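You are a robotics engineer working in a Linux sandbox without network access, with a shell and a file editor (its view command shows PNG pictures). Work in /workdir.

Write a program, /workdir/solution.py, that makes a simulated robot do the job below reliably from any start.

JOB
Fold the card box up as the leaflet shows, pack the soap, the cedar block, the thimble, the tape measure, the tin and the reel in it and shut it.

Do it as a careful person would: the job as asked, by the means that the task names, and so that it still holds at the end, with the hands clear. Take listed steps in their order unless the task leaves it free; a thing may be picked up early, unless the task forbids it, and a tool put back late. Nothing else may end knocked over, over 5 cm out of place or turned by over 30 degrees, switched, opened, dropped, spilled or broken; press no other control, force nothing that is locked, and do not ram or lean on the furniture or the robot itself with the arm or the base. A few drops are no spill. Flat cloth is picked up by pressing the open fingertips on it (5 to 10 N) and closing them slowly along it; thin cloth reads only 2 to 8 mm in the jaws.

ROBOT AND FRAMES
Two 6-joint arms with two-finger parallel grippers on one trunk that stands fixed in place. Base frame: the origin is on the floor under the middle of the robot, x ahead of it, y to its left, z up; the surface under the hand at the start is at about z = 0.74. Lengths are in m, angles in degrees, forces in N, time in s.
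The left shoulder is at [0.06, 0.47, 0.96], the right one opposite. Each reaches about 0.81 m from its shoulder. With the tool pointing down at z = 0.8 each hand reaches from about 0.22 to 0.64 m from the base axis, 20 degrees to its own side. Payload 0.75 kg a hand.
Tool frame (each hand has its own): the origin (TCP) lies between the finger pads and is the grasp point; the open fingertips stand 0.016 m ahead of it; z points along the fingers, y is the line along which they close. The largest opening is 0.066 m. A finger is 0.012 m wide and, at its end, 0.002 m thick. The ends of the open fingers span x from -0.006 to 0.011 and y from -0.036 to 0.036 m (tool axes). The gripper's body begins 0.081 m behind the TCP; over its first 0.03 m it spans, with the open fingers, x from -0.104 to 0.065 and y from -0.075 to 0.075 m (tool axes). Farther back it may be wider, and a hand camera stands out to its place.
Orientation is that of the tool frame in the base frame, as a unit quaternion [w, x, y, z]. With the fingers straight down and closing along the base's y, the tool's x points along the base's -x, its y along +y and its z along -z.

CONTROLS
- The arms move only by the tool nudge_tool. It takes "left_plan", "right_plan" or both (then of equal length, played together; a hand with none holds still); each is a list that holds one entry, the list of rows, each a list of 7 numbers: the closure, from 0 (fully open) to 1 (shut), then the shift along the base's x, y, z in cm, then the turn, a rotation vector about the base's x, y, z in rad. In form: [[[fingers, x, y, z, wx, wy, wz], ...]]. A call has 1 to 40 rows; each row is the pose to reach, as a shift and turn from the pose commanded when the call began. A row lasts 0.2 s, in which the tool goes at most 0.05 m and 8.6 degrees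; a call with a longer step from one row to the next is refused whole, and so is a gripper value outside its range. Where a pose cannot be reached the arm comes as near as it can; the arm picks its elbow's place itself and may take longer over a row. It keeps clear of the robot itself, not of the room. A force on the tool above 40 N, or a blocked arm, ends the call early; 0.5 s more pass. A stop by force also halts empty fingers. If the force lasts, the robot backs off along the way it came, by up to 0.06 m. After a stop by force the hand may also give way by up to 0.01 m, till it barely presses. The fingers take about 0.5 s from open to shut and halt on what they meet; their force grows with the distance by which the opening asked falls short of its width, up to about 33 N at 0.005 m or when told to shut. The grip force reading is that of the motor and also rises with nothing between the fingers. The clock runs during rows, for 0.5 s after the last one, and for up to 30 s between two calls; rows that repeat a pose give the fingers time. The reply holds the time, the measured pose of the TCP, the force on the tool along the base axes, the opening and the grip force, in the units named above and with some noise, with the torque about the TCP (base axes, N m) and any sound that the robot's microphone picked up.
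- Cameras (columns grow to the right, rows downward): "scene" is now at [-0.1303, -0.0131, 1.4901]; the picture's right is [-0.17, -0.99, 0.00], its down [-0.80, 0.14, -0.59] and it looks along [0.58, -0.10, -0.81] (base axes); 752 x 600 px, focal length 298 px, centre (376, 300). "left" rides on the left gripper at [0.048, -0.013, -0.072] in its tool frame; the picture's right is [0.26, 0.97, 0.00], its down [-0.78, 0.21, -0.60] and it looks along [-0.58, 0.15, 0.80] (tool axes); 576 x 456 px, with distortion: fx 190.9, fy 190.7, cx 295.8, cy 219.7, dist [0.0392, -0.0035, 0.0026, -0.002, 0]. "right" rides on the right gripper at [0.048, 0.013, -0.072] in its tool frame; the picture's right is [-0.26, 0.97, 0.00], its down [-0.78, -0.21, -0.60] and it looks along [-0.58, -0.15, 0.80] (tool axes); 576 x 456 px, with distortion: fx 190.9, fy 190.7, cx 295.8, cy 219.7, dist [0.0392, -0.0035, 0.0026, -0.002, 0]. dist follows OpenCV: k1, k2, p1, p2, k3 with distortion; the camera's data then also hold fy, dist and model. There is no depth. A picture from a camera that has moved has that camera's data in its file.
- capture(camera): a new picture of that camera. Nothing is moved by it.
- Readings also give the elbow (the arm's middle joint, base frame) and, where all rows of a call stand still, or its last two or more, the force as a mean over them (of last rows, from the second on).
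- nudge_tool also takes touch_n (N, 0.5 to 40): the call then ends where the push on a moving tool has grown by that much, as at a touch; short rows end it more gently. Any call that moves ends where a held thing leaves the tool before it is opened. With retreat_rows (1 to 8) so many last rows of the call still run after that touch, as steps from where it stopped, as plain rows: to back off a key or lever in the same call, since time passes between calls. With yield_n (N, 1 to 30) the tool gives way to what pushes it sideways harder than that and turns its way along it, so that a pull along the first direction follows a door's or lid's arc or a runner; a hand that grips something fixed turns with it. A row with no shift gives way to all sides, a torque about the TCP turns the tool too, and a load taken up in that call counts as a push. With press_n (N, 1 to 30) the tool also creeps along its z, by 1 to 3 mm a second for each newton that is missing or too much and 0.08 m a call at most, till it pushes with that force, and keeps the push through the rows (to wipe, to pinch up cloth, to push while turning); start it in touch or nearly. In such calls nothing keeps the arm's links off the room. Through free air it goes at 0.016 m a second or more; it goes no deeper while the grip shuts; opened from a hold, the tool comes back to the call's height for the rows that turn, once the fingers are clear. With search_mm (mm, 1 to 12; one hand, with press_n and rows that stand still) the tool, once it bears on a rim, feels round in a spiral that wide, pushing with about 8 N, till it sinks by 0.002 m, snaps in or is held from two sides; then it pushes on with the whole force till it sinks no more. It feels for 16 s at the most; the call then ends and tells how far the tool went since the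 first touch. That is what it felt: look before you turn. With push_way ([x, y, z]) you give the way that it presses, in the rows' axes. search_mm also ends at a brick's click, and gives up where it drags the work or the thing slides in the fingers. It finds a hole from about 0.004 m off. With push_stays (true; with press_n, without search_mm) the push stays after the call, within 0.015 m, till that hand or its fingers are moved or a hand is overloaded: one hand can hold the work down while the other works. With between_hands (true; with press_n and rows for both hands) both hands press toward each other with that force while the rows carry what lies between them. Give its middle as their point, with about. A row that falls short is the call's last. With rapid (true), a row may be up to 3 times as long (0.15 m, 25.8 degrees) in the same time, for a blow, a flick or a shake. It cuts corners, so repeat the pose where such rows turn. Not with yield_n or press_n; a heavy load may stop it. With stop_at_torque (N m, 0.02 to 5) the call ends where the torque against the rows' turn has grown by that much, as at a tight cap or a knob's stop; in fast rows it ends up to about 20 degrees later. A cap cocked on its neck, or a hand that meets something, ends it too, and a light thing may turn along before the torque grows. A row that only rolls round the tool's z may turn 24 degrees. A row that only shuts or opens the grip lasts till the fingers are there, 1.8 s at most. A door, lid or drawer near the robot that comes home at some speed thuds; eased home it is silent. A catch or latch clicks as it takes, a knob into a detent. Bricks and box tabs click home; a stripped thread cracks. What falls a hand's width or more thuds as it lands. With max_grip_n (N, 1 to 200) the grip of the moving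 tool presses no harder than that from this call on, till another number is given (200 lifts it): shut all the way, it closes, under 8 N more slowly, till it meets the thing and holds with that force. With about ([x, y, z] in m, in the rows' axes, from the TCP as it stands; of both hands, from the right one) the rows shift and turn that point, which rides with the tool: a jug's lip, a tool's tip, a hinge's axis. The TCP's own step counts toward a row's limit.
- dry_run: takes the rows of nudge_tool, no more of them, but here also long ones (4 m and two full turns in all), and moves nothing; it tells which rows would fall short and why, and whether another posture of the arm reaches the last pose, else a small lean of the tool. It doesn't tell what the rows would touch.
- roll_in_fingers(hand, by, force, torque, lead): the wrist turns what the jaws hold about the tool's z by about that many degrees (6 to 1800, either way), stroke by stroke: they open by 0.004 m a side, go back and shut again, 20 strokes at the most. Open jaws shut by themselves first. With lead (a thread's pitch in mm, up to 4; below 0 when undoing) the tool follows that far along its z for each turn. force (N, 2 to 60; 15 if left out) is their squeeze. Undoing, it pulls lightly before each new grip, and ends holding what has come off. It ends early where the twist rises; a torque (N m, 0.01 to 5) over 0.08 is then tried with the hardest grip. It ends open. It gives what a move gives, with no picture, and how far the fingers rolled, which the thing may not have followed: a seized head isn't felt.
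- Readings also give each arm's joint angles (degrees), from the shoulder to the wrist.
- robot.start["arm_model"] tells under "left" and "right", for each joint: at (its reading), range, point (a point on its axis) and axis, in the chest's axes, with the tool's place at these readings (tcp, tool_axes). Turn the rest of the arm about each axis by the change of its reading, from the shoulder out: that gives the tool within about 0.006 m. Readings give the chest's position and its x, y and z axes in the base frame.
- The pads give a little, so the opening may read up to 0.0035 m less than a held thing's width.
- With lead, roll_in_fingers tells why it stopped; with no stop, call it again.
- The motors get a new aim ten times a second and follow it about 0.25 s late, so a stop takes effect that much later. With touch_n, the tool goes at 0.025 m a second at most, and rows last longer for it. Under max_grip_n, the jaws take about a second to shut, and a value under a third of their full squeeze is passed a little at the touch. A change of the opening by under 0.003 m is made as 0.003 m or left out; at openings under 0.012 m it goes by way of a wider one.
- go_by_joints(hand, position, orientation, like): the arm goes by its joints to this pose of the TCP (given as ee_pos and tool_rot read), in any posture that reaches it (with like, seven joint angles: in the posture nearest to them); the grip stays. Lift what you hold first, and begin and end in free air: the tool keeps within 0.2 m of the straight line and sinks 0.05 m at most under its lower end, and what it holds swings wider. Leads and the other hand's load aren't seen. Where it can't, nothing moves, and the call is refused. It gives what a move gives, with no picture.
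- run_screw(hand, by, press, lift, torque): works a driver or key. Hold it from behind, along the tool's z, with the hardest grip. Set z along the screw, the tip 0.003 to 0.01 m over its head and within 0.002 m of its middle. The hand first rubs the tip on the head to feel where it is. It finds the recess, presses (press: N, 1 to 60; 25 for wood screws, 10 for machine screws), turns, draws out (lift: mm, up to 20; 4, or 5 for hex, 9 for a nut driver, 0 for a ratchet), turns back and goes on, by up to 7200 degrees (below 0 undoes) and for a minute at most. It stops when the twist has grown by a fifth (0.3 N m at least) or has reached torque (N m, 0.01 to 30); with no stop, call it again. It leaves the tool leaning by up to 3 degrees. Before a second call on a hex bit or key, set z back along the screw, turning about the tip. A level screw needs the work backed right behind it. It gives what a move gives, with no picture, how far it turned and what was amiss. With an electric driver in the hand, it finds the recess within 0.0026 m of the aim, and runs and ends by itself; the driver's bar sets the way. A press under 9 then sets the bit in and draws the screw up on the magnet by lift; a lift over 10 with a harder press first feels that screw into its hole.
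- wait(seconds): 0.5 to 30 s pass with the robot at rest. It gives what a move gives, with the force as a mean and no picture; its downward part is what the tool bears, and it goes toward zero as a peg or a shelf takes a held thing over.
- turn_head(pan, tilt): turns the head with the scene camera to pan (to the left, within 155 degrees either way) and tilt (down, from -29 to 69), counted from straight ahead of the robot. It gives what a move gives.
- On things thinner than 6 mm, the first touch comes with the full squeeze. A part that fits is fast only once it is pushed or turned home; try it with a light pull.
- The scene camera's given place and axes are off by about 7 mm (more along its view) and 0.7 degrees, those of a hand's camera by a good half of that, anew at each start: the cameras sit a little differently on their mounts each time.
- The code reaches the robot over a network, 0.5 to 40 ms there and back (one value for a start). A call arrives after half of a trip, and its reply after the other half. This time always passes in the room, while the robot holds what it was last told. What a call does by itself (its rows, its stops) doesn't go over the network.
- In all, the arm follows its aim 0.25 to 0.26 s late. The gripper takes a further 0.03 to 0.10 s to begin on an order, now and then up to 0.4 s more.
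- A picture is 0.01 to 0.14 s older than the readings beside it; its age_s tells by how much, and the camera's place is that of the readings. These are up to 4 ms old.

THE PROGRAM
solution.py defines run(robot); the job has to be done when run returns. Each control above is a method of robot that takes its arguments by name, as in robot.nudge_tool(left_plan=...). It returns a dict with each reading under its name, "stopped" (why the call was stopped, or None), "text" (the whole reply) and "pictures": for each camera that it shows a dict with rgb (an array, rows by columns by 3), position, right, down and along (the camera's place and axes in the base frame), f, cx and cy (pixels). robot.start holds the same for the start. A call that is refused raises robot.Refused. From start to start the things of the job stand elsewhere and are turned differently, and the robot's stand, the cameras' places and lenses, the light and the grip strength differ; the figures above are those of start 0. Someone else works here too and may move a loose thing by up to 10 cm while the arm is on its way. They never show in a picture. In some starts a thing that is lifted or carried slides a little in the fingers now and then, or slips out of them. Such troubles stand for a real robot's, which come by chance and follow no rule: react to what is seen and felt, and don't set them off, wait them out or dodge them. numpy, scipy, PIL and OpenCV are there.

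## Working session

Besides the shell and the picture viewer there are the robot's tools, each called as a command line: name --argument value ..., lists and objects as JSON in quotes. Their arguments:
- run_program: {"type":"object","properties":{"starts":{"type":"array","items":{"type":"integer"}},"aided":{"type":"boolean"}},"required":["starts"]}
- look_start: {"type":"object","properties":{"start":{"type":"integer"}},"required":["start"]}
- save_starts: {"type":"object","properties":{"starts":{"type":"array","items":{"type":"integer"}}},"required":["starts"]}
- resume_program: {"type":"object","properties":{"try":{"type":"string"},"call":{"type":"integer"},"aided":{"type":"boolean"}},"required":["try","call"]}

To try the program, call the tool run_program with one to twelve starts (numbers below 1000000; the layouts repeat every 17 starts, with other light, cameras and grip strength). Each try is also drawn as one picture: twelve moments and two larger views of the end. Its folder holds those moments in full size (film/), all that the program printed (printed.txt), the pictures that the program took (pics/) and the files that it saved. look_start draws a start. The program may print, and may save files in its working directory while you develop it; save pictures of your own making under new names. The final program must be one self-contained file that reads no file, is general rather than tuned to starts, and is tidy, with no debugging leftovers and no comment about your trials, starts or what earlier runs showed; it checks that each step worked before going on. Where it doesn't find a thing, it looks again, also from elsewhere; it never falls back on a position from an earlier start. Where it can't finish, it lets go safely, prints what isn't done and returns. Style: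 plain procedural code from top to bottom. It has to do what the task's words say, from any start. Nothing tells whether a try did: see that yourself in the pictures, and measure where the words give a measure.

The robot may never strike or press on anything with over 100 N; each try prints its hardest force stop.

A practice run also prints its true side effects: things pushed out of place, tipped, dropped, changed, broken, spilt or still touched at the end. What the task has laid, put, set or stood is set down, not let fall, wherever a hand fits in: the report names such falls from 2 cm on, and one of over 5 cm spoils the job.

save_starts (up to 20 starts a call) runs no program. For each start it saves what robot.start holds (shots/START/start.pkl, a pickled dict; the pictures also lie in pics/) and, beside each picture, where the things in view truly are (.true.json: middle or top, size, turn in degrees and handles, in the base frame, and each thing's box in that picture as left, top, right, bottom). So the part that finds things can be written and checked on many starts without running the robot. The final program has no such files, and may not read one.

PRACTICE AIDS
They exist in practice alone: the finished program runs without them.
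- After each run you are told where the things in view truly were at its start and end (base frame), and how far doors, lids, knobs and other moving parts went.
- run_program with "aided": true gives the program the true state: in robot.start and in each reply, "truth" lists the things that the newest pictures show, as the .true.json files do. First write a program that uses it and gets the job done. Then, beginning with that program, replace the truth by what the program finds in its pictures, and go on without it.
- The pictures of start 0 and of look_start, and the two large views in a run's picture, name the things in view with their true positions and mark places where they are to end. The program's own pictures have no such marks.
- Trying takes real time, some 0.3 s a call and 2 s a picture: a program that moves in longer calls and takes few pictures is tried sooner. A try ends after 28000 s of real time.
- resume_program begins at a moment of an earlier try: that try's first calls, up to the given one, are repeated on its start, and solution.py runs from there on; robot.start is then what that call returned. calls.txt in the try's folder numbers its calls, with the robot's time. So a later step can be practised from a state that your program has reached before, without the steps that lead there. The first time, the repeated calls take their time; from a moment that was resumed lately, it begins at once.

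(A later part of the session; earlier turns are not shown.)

```bash
cd /workdir && ls src dev && wc -l src/*.py && cat dev/mk.sh dev/fin.sh dev/e.py
```

```text
dev:
8_lid_old.py
cal1.py
cal2.py
ctl.py
drop.py
dvv.py
e.py
e1.py
e2.py
e3.py
e4.py
e5.py
e6.py
e7.py
e8.py
e9.py
ed.py
fin.sh
fing.py
fing2.py
fold.py
hook.py
jobs.py
kin.py
kinlib.py
l.sh
l2.sh
lay.pkl
leaf.pkl
leaf.png
lib0.py
lid.py
loc.py
log.txt
lookt.py
m1.py
m2.py
m3.py
m4.py
m5.py
m6.py
m7.py
m8.py
m_all.py
m_dbg.py
mean.npy
mk.sh
mock.py
model.py
off.py
pn.py
pv.py
pw.py
raw.py
rect.py
region.py
rs.py
sag.py
seat.py
sheet.py
sheet0.png
sheet1.png
shots.py
sim.py
snap.py
st.py
st_wings.py
stop.py
sum.py
t.py
top.py
tv.py
v.png
x.py

src:
1_arms.py
2_sight.py
3_table.py
4_about.py
5_things.py
6_holding.py
7_folding.py
8_lid.py
9_main.py
  251 src/1_arms.py
  377 src/2_sight.py
  115 src/3_table.py
  133 src/4_about.py
  177 src/5_things.py
  170 src/6_holding.py
  234 src/7_folding.py
  298 src/8_lid.py
   89 src/9_main.py
 1844 total
#!/bin/bash
# mk.sh [st.py] [more dev files] : (state) + sources + hook + given dev files -> solution.py
cd /workdir/dev; pre=; if [ "$1" = st.py ]; then pre=st.py; shift; fi; cat ../src/[1-9]_*.py $pre hook.py "$@" > ../solution.py; python3 -m py_compile ../solution.py
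#!/bin/bash
# the final program: the sources without the status lines
cd /workdir; cat src/[1-9]_*.py | grep -v '^ *status(' > solution.py; python3 -m py_compile solution.py; wc -l solution.py
_status=status
def status(h,tag=''):
    if D['T'] and tag in('raised back','lowered','near','steered','entered','held','down','lifted'):
        n=D['n']; call('capture',camera='scene'); call('capture',camera=S['front']); tag+=' '+' '.join('%s %.1f'%(short(k),D['T'][tname(k)]['now']) for k in('top','back','lid','flap','near wing','far wing') if D['T'].get(tname(k),{'n':0})['n']>n)+' box %.4f %.4f'%tuple(D['T']['card box']['centre'][:2])
    if D['T'] and tag in('raised','pinched'):
        n=D['n']; call('capture',camera='scene'); call('capture',camera=S['front']); tag+=' '+' '.join('%s %.1f'%(short(k),D['T'][tname(k)]['now']) for k in('near side','far side') if D['T'].get(tname(k),{'n':0})['n']>n)
    _status(h,tag)
_status2=status
def status(h,tag=''):
    if D['T'] and tag[:4] in('roll','tilt') and globals().get('SEAT'):
        n=D['n']; call('capture',camera='scene'); call('capture',camera=S['front']); tag+=' '+' '.join('%s %.0f'%(short(k),D['T'][tname(k)]['now']) for k in('front','top','inner','near front ear','far front ear') if D['T'].get(tname(k),{'n':0})['n']>n)
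    _status2(h,tag)
```

```bash
cd /workdir && cat src/1_arms.py src/2_sight.py
```

```text
"""Folds the card box as its leaflet shows, packs the six things and shuts the lid.

Box frame: origin in the middle of the floor, x toward the robot ("near"), y toward
the lid, z up.  The "front" hand works at the front wall, the "lid" hand at the lid.
"""
import re

import cv2
import numpy as np
from scipy.ndimage import gaussian_filter1d
from scipy.spatial.transform import Rotation

S = {}  # everything the program has learnt so far
X, Y, UP = np.eye(3)
NONE = np.zeros(3)
TABLE = 0.74
SIDE = {'left': 1, 'right': -1}
OTHER = {'left': 'right', 'right': 'left'}
OPEN = 0.066
TIP = np.array([0.003, 0, 0.016])
BODY = np.array([[x, y, z] for x in (-.104, .065) for y in (-.075, .075) for z in (-.097, -.127)])
LIMITS = np.radians([[-175, 175], [-104, 70], [2, 178], [-175, 175], [-105, 126], [-175, 175]])
FRICTION = np.radians([.30, .62, .47, .19, .14, .26])
STIFFNESS = np.array([80, 290, 245, 28, 70, 15.])


# ---------------------------------------------------------------- geometry

def unit(v):
    return np.asarray(v, float) / np.linalg.norm(v, axis=-1, keepdims=True)


def cs(degrees):
    return np.cos(np.radians(degrees)), np.sin(np.radians(degrees))


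def wrap(angle):
    return (angle + np.pi) % (2 * np.pi) - np.pi


def rot(vector):
    return cv2.Rodrigues(np.asarray(vector, float))[0]


def rotvec(matrix):
    return Rotation.from_matrix(matrix).as_rotvec()


def frame(z, x):
    """Tool axes with the fingers along z and the camera's side toward x."""
    z = unit(z)
    x = unit(x - z * np.dot(x, z))
    return np.column_stack([x, np.cross(z, x), z])


def chain(hand, q):
    """TCP, tool axes, joint places and joint axes of an arm at the joint angles q."""
    s = SIDE[hand]
    waist = rot(-s * q[0] * UP)
    fore = waist @ rot((q[1] + q[2]) * Y)
    rolled = fore @ rot(-s * q[3] * UP)
    tool = rolled @ rot(q[4] * Y) @ rot(-s * q[5] * UP)
    shoulder = np.array([.06, .47 * s, .96])
    elbow = shoulder + waist @ rot(q[1] * Y) @ [.05955, 0, .3]
    wrist = elbow + .3 * fore[:, 2]
    places = np.array([shoulder, shoulder, elbow, wrist, wrist, wrist])
    axes = np.array([-s * UP, waist[:, 1], waist[:, 1], -s * fore[:, 2], rolled[:, 1], -s * tool[:, 2]])
    return wrist + .1998 * tool[:, 2], tool, places, axes


def inverse(hand, tip, tool, near):
    """Joint angles that put the fingertips at tip, with the wrist posture of near."""
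    s = SIDE[hand]
    wrist = tip - tool @ TIP - .1998 * tool[:, 2] - [.06, .47 * s, .96]
    upper, lean, span = np.hypot(.05955, .3), np.arctan2(.05955, .3), np.linalg.norm(wrist)
    if not .1 < span < upper + .3:
        return None
    q0 = -s * np.arctan2(wrist[1], wrist[0])
    q1 = np.arccos(wrist[2] / span) - np.arccos((upper**2 + span**2 - .09) / (2 * upper * span)) - lean
    q2 = np.arccos((span**2 - upper**2 - .09) / (.6 * upper)) + lean
    m = (rot(-s * q0 * UP) @ rot((q1 + q2) * Y)).T @ tool
    q = np.array([q0, q1, q2, -s * np.arctan2(m[1, 2], m[0, 2]), np.arccos(np.clip(m[2, 2], -1, 1)),
                  -s * np.arctan2(m[2, 1], -m[2, 0])])
    if abs(wrap(q[3] - near[3])) > np.pi / 2:
        q[3:] = wrap(q[3] + np.pi), -q[4], wrap(q[5] + np.pi)
    return q


# ---------------------------------------------------------------- arms
# A pose is (fingertip, tool axes, closure, push); None keeps a value.  The soft joints
# are commanded beyond the pose by their sag, their friction and the wanted push.

def call(name, **arguments):
    try:
        reply = getattr(S['robot'], name)(**arguments)
    except S['robot'].Refused as refusal:
        raise RuntimeError(f'{name} refused: {refusal}')
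    if 'left_ee_pos' in reply:
        S['reply'] = reply
    S['clicks'] += sum(line.count('click') for line in reply['text'].split('\n') if line.startswith('heard'))
    return reply


def reading(hand):
    w, x, y, z = S['reply'][hand + '_tool_rot']
    return np.array(S['reply'][hand + '_ee_pos']), Rotation.from_quat([x, y, z, w]).as_matrix()


def joints(hand):
    coarse = np.radians(np.delete(S['reply'][hand + '_joint angles'], 2))
    tcp, tool = reading(hand)
    fine = inverse(hand, tcp + tool @ TIP, tool, coarse)
    return coarse if fine is None or np.abs(fine - coarse).max() > .01 else fine


def here(hand):
    tcp, tool = chain(hand, joints(hand) + S['state'][hand])[:2]
    return tcp + tool @ TIP, tool


def width(hand):
    return S['reply'][hand + '_grip_width']


def closure(opening):
    return float(np.clip(1 - opening / OPEN, 0, 1))


def solve(hand, tip, tool, near):
    q = inverse(hand, tip, tool, near)
    if q is None:
        raise RuntimeError(f'the {hand} hand cannot reach {np.round(tip, 3)}')
    return q - S['state'][hand]


def command(hand, q, push):
    tcp, tool, places, axes = chain(hand, q)
    wrist_load = axes @ np.cross(UP, tool[:, 2])
    upper, fore = np.sin(q[1] + .196), np.sin(q[1] + q[2])
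    sag = np.radians([0, .88 * upper + .62 * fore, .6 * fore, 0, 0, 0] + wrist_load * [0, .17, .1, .48, .28, 0])
    load = np.cross(axes, tcp + tool @ TIP - places) @ push / STIFFNESS
    aim = q - sag + load + FRICTION * S['way'][hand] + S['trim'][hand]
    if np.any(aim < LIMITS[:, 0] + .02) or np.any(aim > LIMITS[:, 1] - .02):
        raise RuntimeError(f'a joint of the {hand} arm is at its end')
    return aim


def drive(hand, aim):
    tcp, tool = chain(hand, aim)[:2]
    x, y, z, w = Rotation.from_matrix(tool).as_quat().tolist()
    reply = call('go_by_joints', hand=hand, position=tcp.tolist(), orientation=[w, x, y, z],
                 like=np.degrees(np.insert(aim, 2, 0)).tolist())
    S['sent'][hand] = aim
    return reply


def jump(hand, tip, tool, near=np.zeros(6)):
    """Goes through free air by the joints."""
    q = solve(hand, tip, tool, near)
    S['way'][hand], S['trim'][hand] = np.zeros(6), np.zeros(6)
    reply = drive(hand, command(hand, q, NONE))
    if reply['stopped']:
        resume(hand)
        raise RuntimeError(reply['stopped'])
    S['q'][hand], S['aim'][hand] = q, (tip, tool, S['aim'][hand][2], NONE)


def resume(hand):
    """Takes the place where the hand has come to rest as its aim."""
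    S['q'][hand], S['way'][hand], S['trim'][hand] = joints(hand), np.zeros(6), np.zeros(6)
    S['aim'][hand] = *here(hand), S['aim'][hand][2], NONE
    S['sent'][hand] = joints(hand)
    drive(hand, command(hand, S['q'][hand], NONE))


def play(rows, loaded=False, **options):
    """Plays rows of (joint command, closure); with loaded, losing the held thing is an error."""
    done = 0
    while done < len(next(iter(rows.values()))):
        plans = {}
        for hand in rows:
            tcp, tool = chain(hand, S['sent'][hand])[:2]
            plan = []
            for aim, grip in rows[hand][done:done + 40]:
                place, axes = chain(hand, aim)[:2]
                plan.append([float(grip), *(100 * (place - tcp)).tolist(), *rotvec(axes @ tool.T).tolist()])
            plans[hand + '_plan'], S['sent'][hand] = [plan], aim
        reply = call('nudge_tool', **plans, **options)
        stop = reply['stopped'] or ''
        if 'left the tool' in stop and not loaded:
            done += int(re.search(r'row (\d+)', stop).group(1))
            for hand in rows:
                drive(hand, rows[hand][done - 1][0])
        elif stop or 'out of reach' in reply['text']:
            for hand in rows:
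                resume(hand)
            raise RuntimeError(stop or 'a hand fell short of its way')
        else:
            done += 40


def move(paths, step=.02, turn=6, hold=0, **options):
    """Moves one or both hands through their lists of poses, by step and turn a row at most."""
    rows = {hand: [] for hand in paths}
    aims, q = dict(S['aim']), dict(S['q'])
    for i in range(max(map(len, paths.values()))):
        goals, count = {}, 1
        for hand, path in paths.items():
            pose = (*path[min(i, len(path) - 1)], None, None, None, None)
            old = aims[hand]
            new = goals[hand] = tuple(a if b is None else b for a, b in zip(old, pose))
            count = max(count, np.linalg.norm(new[0] - old[0]) / step, np.linalg.norm(new[3] - old[3]) / 4,
                        np.degrees(np.linalg.norm(rotvec(new[1] @ old[1].T))) / turn)
        for hand, new in goals.items():
            old = aims[hand]
            twist = rotvec(new[1] @ old[1].T)
            for t in np.linspace(0, 1, int(count - 1e-6) + 2)[1:]:
                tip, grip, push = (old[k] + t * (new[k] - old[k]) for k in (0, 2, 3))
                last, q[hand] = q[hand], solve(hand, tip, rot(t * twist) @ old[1], q[hand])
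                S['way'][hand] = np.clip(S['way'][hand] + (q[hand] - last) / .002, -1, 1)
                rows[hand].append((command(hand, q[hand], push), grip))
            aims[hand] = new
    S['aim'], S['q'] = aims, q
    play({hand: path + path[-1:] * hold for hand, path in rows.items()}, **options)


def go(hand, tip=None, tool=None, grip=None, push=None, **options):
    move({hand: [(tip, tool, grip, push)]}, **options)


def bear_down(hand, press):
    """Presses on something that does not give way, against the whole friction of the joints."""
    tcp, _, places, axes = chain(hand, S['q'][hand])
    S['way'][hand] = np.clip(np.cross(axes, tcp - places) @ (-press * UP) / (FRICTION * STIFFNESS), -1, 1)
    go(hand, push=-press * UP)


def settle(hand, within=.0015):
    """Works off what the joints' friction has left between the hand and its aim."""
    for _ in range(4):
        if np.linalg.norm(here(hand)[0] - S['aim'][hand][0]) < within:
            break
        error = S['q'][hand] - joints(hand)
        off = np.abs(error) > np.radians([.08, .08, .1, .3, .25, .6])
        back = off & (error * S['way'][hand] < np.abs(error) / 2)
        S['way'][hand] = np.where(back, np.sign(error), S['way'][hand])
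        S['trim'][hand] = np.clip(S['trim'][hand] + error * (off & ~back), -FRICTION, FRICTION)
        play({hand: [(command(hand, S['q'][hand], S['aim'][hand][3]), S['aim'][hand][2])]})
    S['trim'][hand] = S['trim'][hand] / 2


# ---------------------------------------------------------------- the box's shape

CARD = .003
# panel: its parent, a point of its crease, the way in which it leaves the crease when flat
CREASES = {'front': ('floor', (0, -.0815), (0, -1)), 'top': ('front', (0, -.1295), (0, -1)),
           'inner': ('top', (0, -.1365), (0, -1)), 'back': ('floor', (0, .0815), (0, 1)),
           'lid': ('back', (0, .1297), (0, 1)), 'flap': ('lid', (0, .2828), (0, 1))}
SHAPES = {name: [(-a, y0), (a, y0), (b, y1), (-b, y1)] for name, (a, y0, b, y1) in {
    'floor': (.0965, -.0815, .0965, .0815), 'front': (.0965, -.0815, .0965, -.1295),
    'top': (.0965, -.1295, .0935, -.1365), 'inner': (.0935, -.1365, .090, -.1845),
    'back': (.0965, .0815, .0965, .1297), 'lid': (.0917, .1297, .0917, .2828),
    'flap': (.086, .2828, .075, .322)}.items()}
ENDS = {'near': 1, 'far': -1}
for end, sign in ENDS.items():
    for part, parent, point, way, corners in (
            ('side', 'floor', (.0965, 0), (sign, 0), [(.0965, -.0785), (.145, -.0785), (.145, .0785), (.0965, .0785)]),
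            ('front ear', end + ' side', (.12, -.0785), (0, -1),
             [(.0995, -.0785), (.0995, -.1365), (.130, -.1365), (.1415, -.120), (.143, -.0785)]),
            ('back ear', end + ' side', (.12, .0785), (0, 1),
             [(.0995, .0785), (.0995, .1325), (.131, .1325), (.142, .116), (.143, .0785)]),
            ('wing', 'lid', (.0917, .2), (sign, 0),
             [(.0917, .133), (.118, .153), (.1317, .178), (.1317, .258), (.0917, .275)])):
        CREASES[f'{end} {part}'] = parent, (sign * point[0], point[1]), way
        SHAPES[f'{end} {part}'] = [(sign * x, y) for x, y in corners]
CORNERS = np.array([[(x, y, CARD / 2, 1) for x, y in (shape + shape[-1:])[:5]] for shape in SHAPES.values()])
SPACING = .006


def rim_points():
    """Points along all panel edges: panel number, flat place and outward direction."""
    found = []
    for number, corners in enumerate(CORNERS):
        for a, b in zip(corners, np.roll(corners, -1, 0)):
            count = int(np.linalg.norm(b - a) / SPACING)
            for t in (np.arange(count) + .5) / max(count, 1):
                out = unit([a[1] - b[1], b[0] - a[0], 0, 0])
                found.append((number, a + t * (b - a), out * np.sign(out @ (a - corners.mean(0)))))
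    return [np.array(column) for column in zip(*found)]


def crease_twist(point, way):
    twist = np.zeros((4, 4))
    twist[2, :2], twist[:2, 2] = way, np.negative(way)
    twist[:3, 3] = -twist[:3, :3] @ [*point, CARD / 2]
    return twist


RIM_PANEL, RIM_POINT, RIM_OUT = rim_points()
TWISTS = {name: crease_twist(point, way) for name, (_, point, way) in CREASES.items()}


def box_frame(pose):
    """pose: x, y toward the front hand's side, and turn in degrees."""
    (c, s), m = cs(pose[2]), SIDE[S['front']]
    return np.array([[-c, s, 0, pose[0]], [-m * s, -m * c, 0, m * pose[1]], [0, 0, 1, TABLE], [0, 0, 0, 1]])


def at(*point):
    """A point of the box frame in the base frame."""
    return box_frame(S['state']['pose'])[:3] @ [*point, 1]


def toward(vector):
    """A direction of the box frame in the base frame."""
    return box_frame(S['state']['pose'])[:3, :3] @ vector


def hinge(name, angle):
    c, s = cs(angle)
    return np.eye(4) + s * TWISTS[name] + (1 - c) * TWISTS[name] @ TWISTS[name]


def placements(state):
    """For each panel the matrix from flat coordinates to the base frame."""
    placed = {'floor': box_frame(state['pose'])}
    for name, (parent, _, _) in CREASES.items():
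        placed[name] = placed[parent] @ hinge(name, state[name])
    return np.array([placed[name] for name in SHAPES])


def panel(name, angles):
    """Axes and origin of a panel's flat coordinates in the box frame, with some angles changed."""
    matrix = np.eye(4)
    while name != 'floor':
        matrix = hinge(name, angles.get(name, S['state'][name])) @ matrix
        name = CREASES[name][0]
    return matrix[:3, :3], matrix[:3, 3]


# ---------------------------------------------------------------- pictures

CARD_TINT = np.array([.305, -.155])  # log red/green and log blue/green, beyond the table's


def table_tint(tints):
    """The camera's colour cast, from the pair of peaks that table and card make."""
    counts, reds, blues = np.histogram2d(*tints.reshape(-1, 2).T, 100, [[-.5, .5], [-.7, .3]])
    counts = cv2.GaussianBlur(counts, (0, 0), 1.5)
    pairs = counts * np.sqrt(np.roll(counts, -np.round(100 * CARD_TINT).astype(int), (0, 1)))
    i, j = np.unravel_index(pairs.argmax(), pairs.shape)
    return np.array([reds[i], blues[j]]) + .005


def take(name):
    """A picture in three channels: log brightness, warmth (table 0, card 1), greyness (table 0, grey 1)."""
    picture = call('capture', camera=name)['pictures'][name]
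    red, green, blue = cv2.split(np.log(cv2.GaussianBlur(picture['rgb'].astype(np.float32), (0, 0), .8) + 4))
    tints = np.dstack([red - green, blue - green])
    if name not in S['tint']:
        S['tint'][name] = table_tint(tints[green > 4])
    mix = np.column_stack([CARD_TINT / (CARD_TINT @ CARD_TINT), [2.4, 4.7]])
    image = np.dstack([(red + green) / 2, (tints - S['tint'][name]) @ mix]).astype(np.float32)
    axes = Rotation.from_matrix(np.column_stack([picture[k] for k in ('right', 'down', 'along')])).as_matrix()
    view = {'name': name, 'image': image, 'place': np.array(picture['position']), 'axes': axes,
            'focal': np.array([picture['f'], picture.get('fy', picture['f'])]),
            'centre': np.array([picture['cx'], picture['cy']]) - .5, 'dist': picture.get('dist', np.zeros(5))}
    if name in SIDE:
        tcp, tool = reading(name)
        place = S['mounts'].setdefault(name, tool.T @ (view['place'] - tcp))
        view.update(joints=joints(name), place=place, axes=tool.T @ axes)
    return view


def shifted(place, axes, error):
    return place + error[:3], rot(error[3:]) @ axes


def camera(view, state):
    name = view['name']
    place, axes = shifted(view['place'], view['axes'], state[name + ' mount'])
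    if name not in SIDE:
        return place, axes
    tcp, tool = chain(name, view['joints'] + state[name])[:2]
    return tcp + tool @ place, tool @ axes


def project(view, points, place, axes):
    seen = (points - place) @ axes
    depth = np.maximum(seen[..., 2], .002)
    x, y = seen[..., 0] / depth, seen[..., 1] / depth
    k1, k2, p1, p2, _ = view['dist']
    r2 = np.minimum(x * x + y * y, 5)
    gain = 1 + k1 * r2 + k2 * r2 * r2
    bent = [x * gain + 2 * p1 * x * y + p2 * (r2 + 2 * x * x), y * gain + 2 * p2 * x * y + p1 * (r2 + 2 * y * y)]
    return np.stack(bent, -1) * view['focal'] + view['centre']


def sample(image, pixels):
    """The image at these pixels; outside the picture it reads dark grey."""
    values = cv2.remap(image, pixels.reshape(len(pixels), -1, 2).astype(np.float32), None, cv2.INTER_LINEAR,
                       borderValue=(3, 0, 1))
    return values.reshape(pixels.shape[:-1] + image.shape[2:])


def is_card(values):
    return values[..., 1] > .6


def is_table(values):
    return (np.abs(values[..., 1]) < .4) & (np.abs(values[..., 2]) < .45)


def cast(placed, origin, rays):
    """The first panel that each ray meets (-1 for none) and the multiple of the ray at which it does."""
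    corners = np.einsum('pij,pkj->kpi', placed[:, :3], CORNERS) - origin
    normals = np.cross(corners[1] - corners[0], corners[2] - corners[1])
    offsets = (normals * corners[0]).sum(1)[:, None]
    fences = np.cross(corners, np.roll(corners, -1, 0)) * np.sign(offsets)
    inside = (fences.astype(np.float32) @ rays.T.astype(np.float32)).min(0) >= -1e-9
    depths = np.where(inside, np.abs(offsets / (normals @ rays.T + 1e-15)), np.inf)
    return np.where(inside.any(0), depths.argmin(0), -1), depths.min(0)


def normals_in_picture(view, points, along, outward, eye):
    """Pixels of edge points, the edges' outward normals there, and pixels to a metre along them."""
    pixels = project(view, points, *eye)
    tangent = project(view, points + 1e-4 * along, *eye) - pixels + 1e-9
    normal = unit(tangent[:, ::-1] * [1, -1])
    normal *= np.sign(((project(view, points + 1e-4 * outward, *eye) - pixels) * normal).sum(1, keepdims=True))
    return pixels, normal, 1e4 * np.linalg.norm(tangent, axis=1)


def visible_edges(view, state):
    """The rim points at which the picture should show an edge; free ones have no card behind them."""
    placed, eye = placements(state), camera(view, state)
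    matrices = placed[RIM_PANEL, :3]
    points, outward = np.einsum('nij,nj->ni', matrices, RIM_POINT), np.einsum('nij,nj->ni', matrices, RIM_OUT)
    face, rays = matrices[:, :, 2], points - eye[0]
    distance, along = np.linalg.norm(rays, axis=1), np.cross(outward, face)
    lift = -CARD / 2 * np.sign((face * rays).sum(1) * (outward * rays).sum(1))[:, None]
    beyond = unit(np.cross(along, rays))
    beyond *= (np.sign((beyond * outward).sum(1)) * (.002 + 2 * distance / view['focal'][0]))[:, None]
    unhidden = cast(placed, eye[0], rays - .002 * outward)[1] > 1 - .004 / distance
    behind, depth = cast(placed, eye[0], rays + beyond)
    bent = np.abs((placed[behind, :3, 2] * face).sum(1)) < .9
    pixels, normal, scale = normals_in_picture(view, points + lift * face, along, outward, eye)
    shown = np.all((pixels > 4) & (pixels < np.array(view['image'].shape[1::-1]) - 5), 1)
    keep = shown & unhidden & (depth > 1 - .012 / distance) & (bent | (depth > 1 + .02 / distance)) & (distance > .05)
    edges = {'panel': RIM_PANEL, 'flat': RIM_POINT + lift * [0, 0, 1, 0], 'pixel': pixels, 'normal': normal,
             'length': scale * SPACING, 'free': behind < 0, 'distance': distance}
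    return {key: value[keep] for key, value in edges.items()}


def profiles(image, pixels, normals, reach):
    offsets = np.arange(-reach, reach + .1, .5)
    return offsets, sample(image, pixels[:, None] + offsets[:, None] * normals[:, None])


def edge_strength(view, edges, reach):
    """Along each edge's normal, how much the picture looks like that edge (0 to 1)."""
    offsets, values = profiles(view['image'], edges['pixel'], edges['normal'], reach + 3)
    slope = gaussian_filter1d(values, 1.6, axis=1, order=1)[:, 6:-6]
    inner, outer = values[:, :-12], values[:, 12:]
    backdrop = is_table(outer) | ((outer[..., 0] > 4.8) & ~is_card(outer))
    free = np.clip(-slope[..., 1] / .1, 0, None) * (is_card(inner) & backdrop)
    folded = np.abs(slope[..., 0]) / .05 * (is_card(inner) & is_card(outer))
    strength = np.where(edges['free'][:, None], np.maximum(free, .4 * folded), folded)
    return offsets[6:-6], strength / (1 + strength)


def peak(offsets, strength):
    """Offset of the best response in each row, nearer ones preferred, and that response."""
    rows = np.arange(len(strength))
    best = np.clip((strength * (1 - .3 * np.abs(offsets) / offsets[-1])).argmax(1), 1, len(offsets) - 2)
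    a, b, c = (strength[rows, best + k] for k in (-1, 0, 1))
    return offsets[best] + np.clip(.25 * (c - a) / np.maximum(2 * b - a - c, 1e-4), -.5, .5), b


def fit(misses, start, slack, softness):
    """Robust least squares for a vector that is expected within slack of zero."""
    x, base = start, misses(start)
    slopes = np.column_stack([(misses(start + .01 * d) - base) / .01 for d in np.diag(slack)])
    for _ in range(8):
        weight = .2 / (1 + ((base + slopes @ ((x - start) / slack)) / softness)**2)
        target = slopes @ (start / slack) - base
        x = slack * np.linalg.solve(slopes.T @ (weight[:, None] * slopes) + np.eye(len(x)), slopes.T @ (weight * target))
    return x


def refine(views, slack, reaches=(6, 4, 3)):
    """Moves the parts of the state named in slack till the box's edges lie on those in the pictures."""
    prior = dict(S['state'])
    slacks = [np.atleast_1d(v) for v in slack.values()] + [np.repeat([.0006, .003], 3)] * len(views)
    splits = np.cumsum([len(v) for v in slacks])[:-1]

    def unpack(x):
        parts = np.split(x, splits)
        changed = {key: prior[key] + part.reshape(np.shape(prior[key])) for key, part in zip(slack, parts)}
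        return {**prior, **changed}, parts[len(slack):]

    def misses(x):
        state, wobbles = unpack(x)
        placed, result = placements(state), [np.zeros(0)]
        for view, wobble, (number, flat, target, normal) in zip(views, wobbles, matches):
            points = np.einsum('nij,nj->ni', placed[number, :3], flat)
            result.append(((project(view, points, *shifted(*camera(view, state), wobble)) - target) * normal).sum(1))
        return np.concatenate(result)

    x = np.zeros(sum(map(len, slacks)))
    for reach in reaches:
        matches = []
        for view in views:
            edges = visible_edges(view, S['state'])
            if len(edges['free']):
                offset, strength = peak(*edge_strength(view, edges, reach))
                good = (strength > .3) & (edges['free'] | (reach < 8))
                target = edges['pixel'] + offset[:, None] * edges['normal']
                trust = np.where(edges['free'], 1, .5) / np.hypot(.6, .0007 * view['focal'][0] / edges['distance'])
                edges = edges['panel'][good], edges['flat'][good], target[good], (edges['normal'] * trust[:, None])[good]
            else:
                edges = edges['panel'], edges['flat'], edges['pixel'], edges['normal']
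            matches.append(edges)
        x = fit(misses, x, np.concatenate(slacks), max(1, reach / 4))
        S['state'] = unpack(x)[0]


def landmarks(view):
    """Rays to points around the box, with +1 where the picture shows card before the table and -1 for table."""
    eye = camera(view, S['state'])
    step = 3 if view['name'] == 'scene' else 5
    pixels = np.mgrid[2:view['image'].shape[1]:step, 2:view['image'].shape[0]:step].reshape(2, -1).T
    lens = np.vstack([np.column_stack([np.diag(view['focal']), view['centre']]), UP])
    flat = cv2.undistortPoints(pixels[:, None].astype(float), lens, np.array(view['dist'], float))[:, 0]
    rays = np.column_stack([flat, np.ones(len(flat))]) @ eye[1].T
    ground = eye[0] + rays * ((TABLE - eye[0][2]) / np.minimum(rays[:, 2], -1e-3))[:, None]
    values = view['image'][pixels[:, 1], pixels[:, 0]]
    votes = (is_card(values) & (ground[:, 0] > S['edge'] + .01)).astype(float) - is_table(values)
    keep = (votes != 0) & (ground[:, 0] < .75) & (np.abs(ground[:, 1]) < .45)
    return eye[0], rays[keep], votes[keep] * step**2


def agreement(views, state):
    """How well the box in this state explains the pictures, in pixels of matched edge."""
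    total = 0
    for view in views:
        if 'marks' not in view:
            view['marks'] = landmarks(view)
        origin, rays, votes = view['marks']
        total += votes[cast(placements(state), origin, rays)[0] >= 0].sum() / 8
        edges = visible_edges(view, state)
        if len(edges['free']):
            total += ((edge_strength(view, edges, 1.5)[1].max(1) - .25) * edges['length']).sum()
    return total


def search(views, changes, handicaps=0):
    """Makes that one of the changes to the state which explains the pictures best; returns its number."""
    best = np.argmax(np.array([agreement(views, {**S['state'], **change}) for change in changes]) - handicaps)
    S['state'].update(changes[best])
    return best


def search_pose(views, sizes):
    """Shifts and turns the box, in steps of these sizes, as long as it explains the pictures better."""
    for size in sizes:
        steps = np.diag([size, size, 250 * size])
        for _ in range(6):
            if not search(views, [{'pose': S['state']['pose'] + step} for step in (NONE, *steps, *-steps)]):
                break


def matched(views):
    """The share of the box's outline before the table that lies where the state puts it."""
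    hits = total = 0
    for view in views:
        edges = visible_edges(view, S['state'])
        if len(edges['free']):
            values = profiles(view['image'], edges['pixel'], edges['normal'], 2.5)[1]
            inner, outer = values[:, 0], values[:, -1]
            ground = edges['free'] & (is_table(inner) | is_table(outer))
            hits, total = hits + (ground & is_card(inner)).sum(), total + ground.sum()
    return (hits + 4) / (total + 5)


def finger_mount(views):
    """How a hand's camera really sits, from the edges of the open fingers in its pictures."""
    view, light = views[0], np.mean([np.exp(v['image'][..., 0] - 4) for v in views], 0)
    lines = []
    for s in (1, -1):
        heel, toe = np.array([-.0015, s * OPEN / 2, .016]), np.array([.0082, s * OPEN / 2, .016])
        inner, outer = np.array([-.353, s * .0964, -1]), np.array([.2085, s * .42, -1])
        for a, b, count in ((heel + .0015 * X, toe - .0015 * X, 8), (heel + .002 * inner, heel + .05 * inner, 20),
                            (toe + s * .0025 * Y + .002 * outer, toe + s * .0025 * Y + .03 * outer, 14)):
            lines += [(p, unit(b - a), unit(p - [.003, s * .037, 0])) for p in np.linspace(a, b, count)]
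    points, along, outward = map(np.array, zip(*lines))
    error = np.zeros(6)
    for reach in (30, 20, 12, 8, 5, 3, 3):
        pixels, normals, _ = normals_in_picture(view, points, along, outward, shifted(view['place'], view['axes'], error))
        offsets, values = profiles(light, pixels, normals, reach)
        offset, strength = peak(offsets, gaussian_filter1d(values, 1.6, axis=1, order=1))
        targets, trust = pixels + offset[:, None] * normals, 3 * normals * (strength > .02)[:, None]
        error = fit(lambda e: ((project(view, points, *shifted(view['place'], view['axes'], e)) - targets) * trust).sum(1),
                    error, np.repeat([.004, .005], 3), reach)
    return error


def look(hands, creases=()):
    """Brings the box's pose and these creases up to date, with the scene camera and these hands' cameras."""
    views = [take(name) for name in ('scene', *hands)]
    expected = {name: S['state'][name] for name in CREASES if name in creases}
    rounds = [[{name: angle} for angle in range(-16, 130, 4)] for name in expected] * min(2, len(expected))
    if 'back' in expected and 'lid' in expected:
        rounds.insert(0, [{'back': back, 'lid': lid} for back in range(0, 90, 8) for lid in range(2, 100, 8)])
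    for sizes in ((), (.012, .006), (.04, .02, .01, .005)):
        search_pose(views, sizes)
        guess = S['state']['pose']
        for changes in rounds:
            search(views, changes, [sum(1.5 * min(abs(change[name] - expected[name]), 60) for name in change) for change in changes])
        refine(views, {'pose': [.005, .005, 2], **dict.fromkeys(expected, 5)}, (8, 5, 3))
        share = matched(views)
        if share > .7 and np.linalg.norm((S['state']['pose'] - guess)[:2]) < .004:
            break
    if share < .45:
        raise RuntimeError('the box is not as expected')
    return share
```

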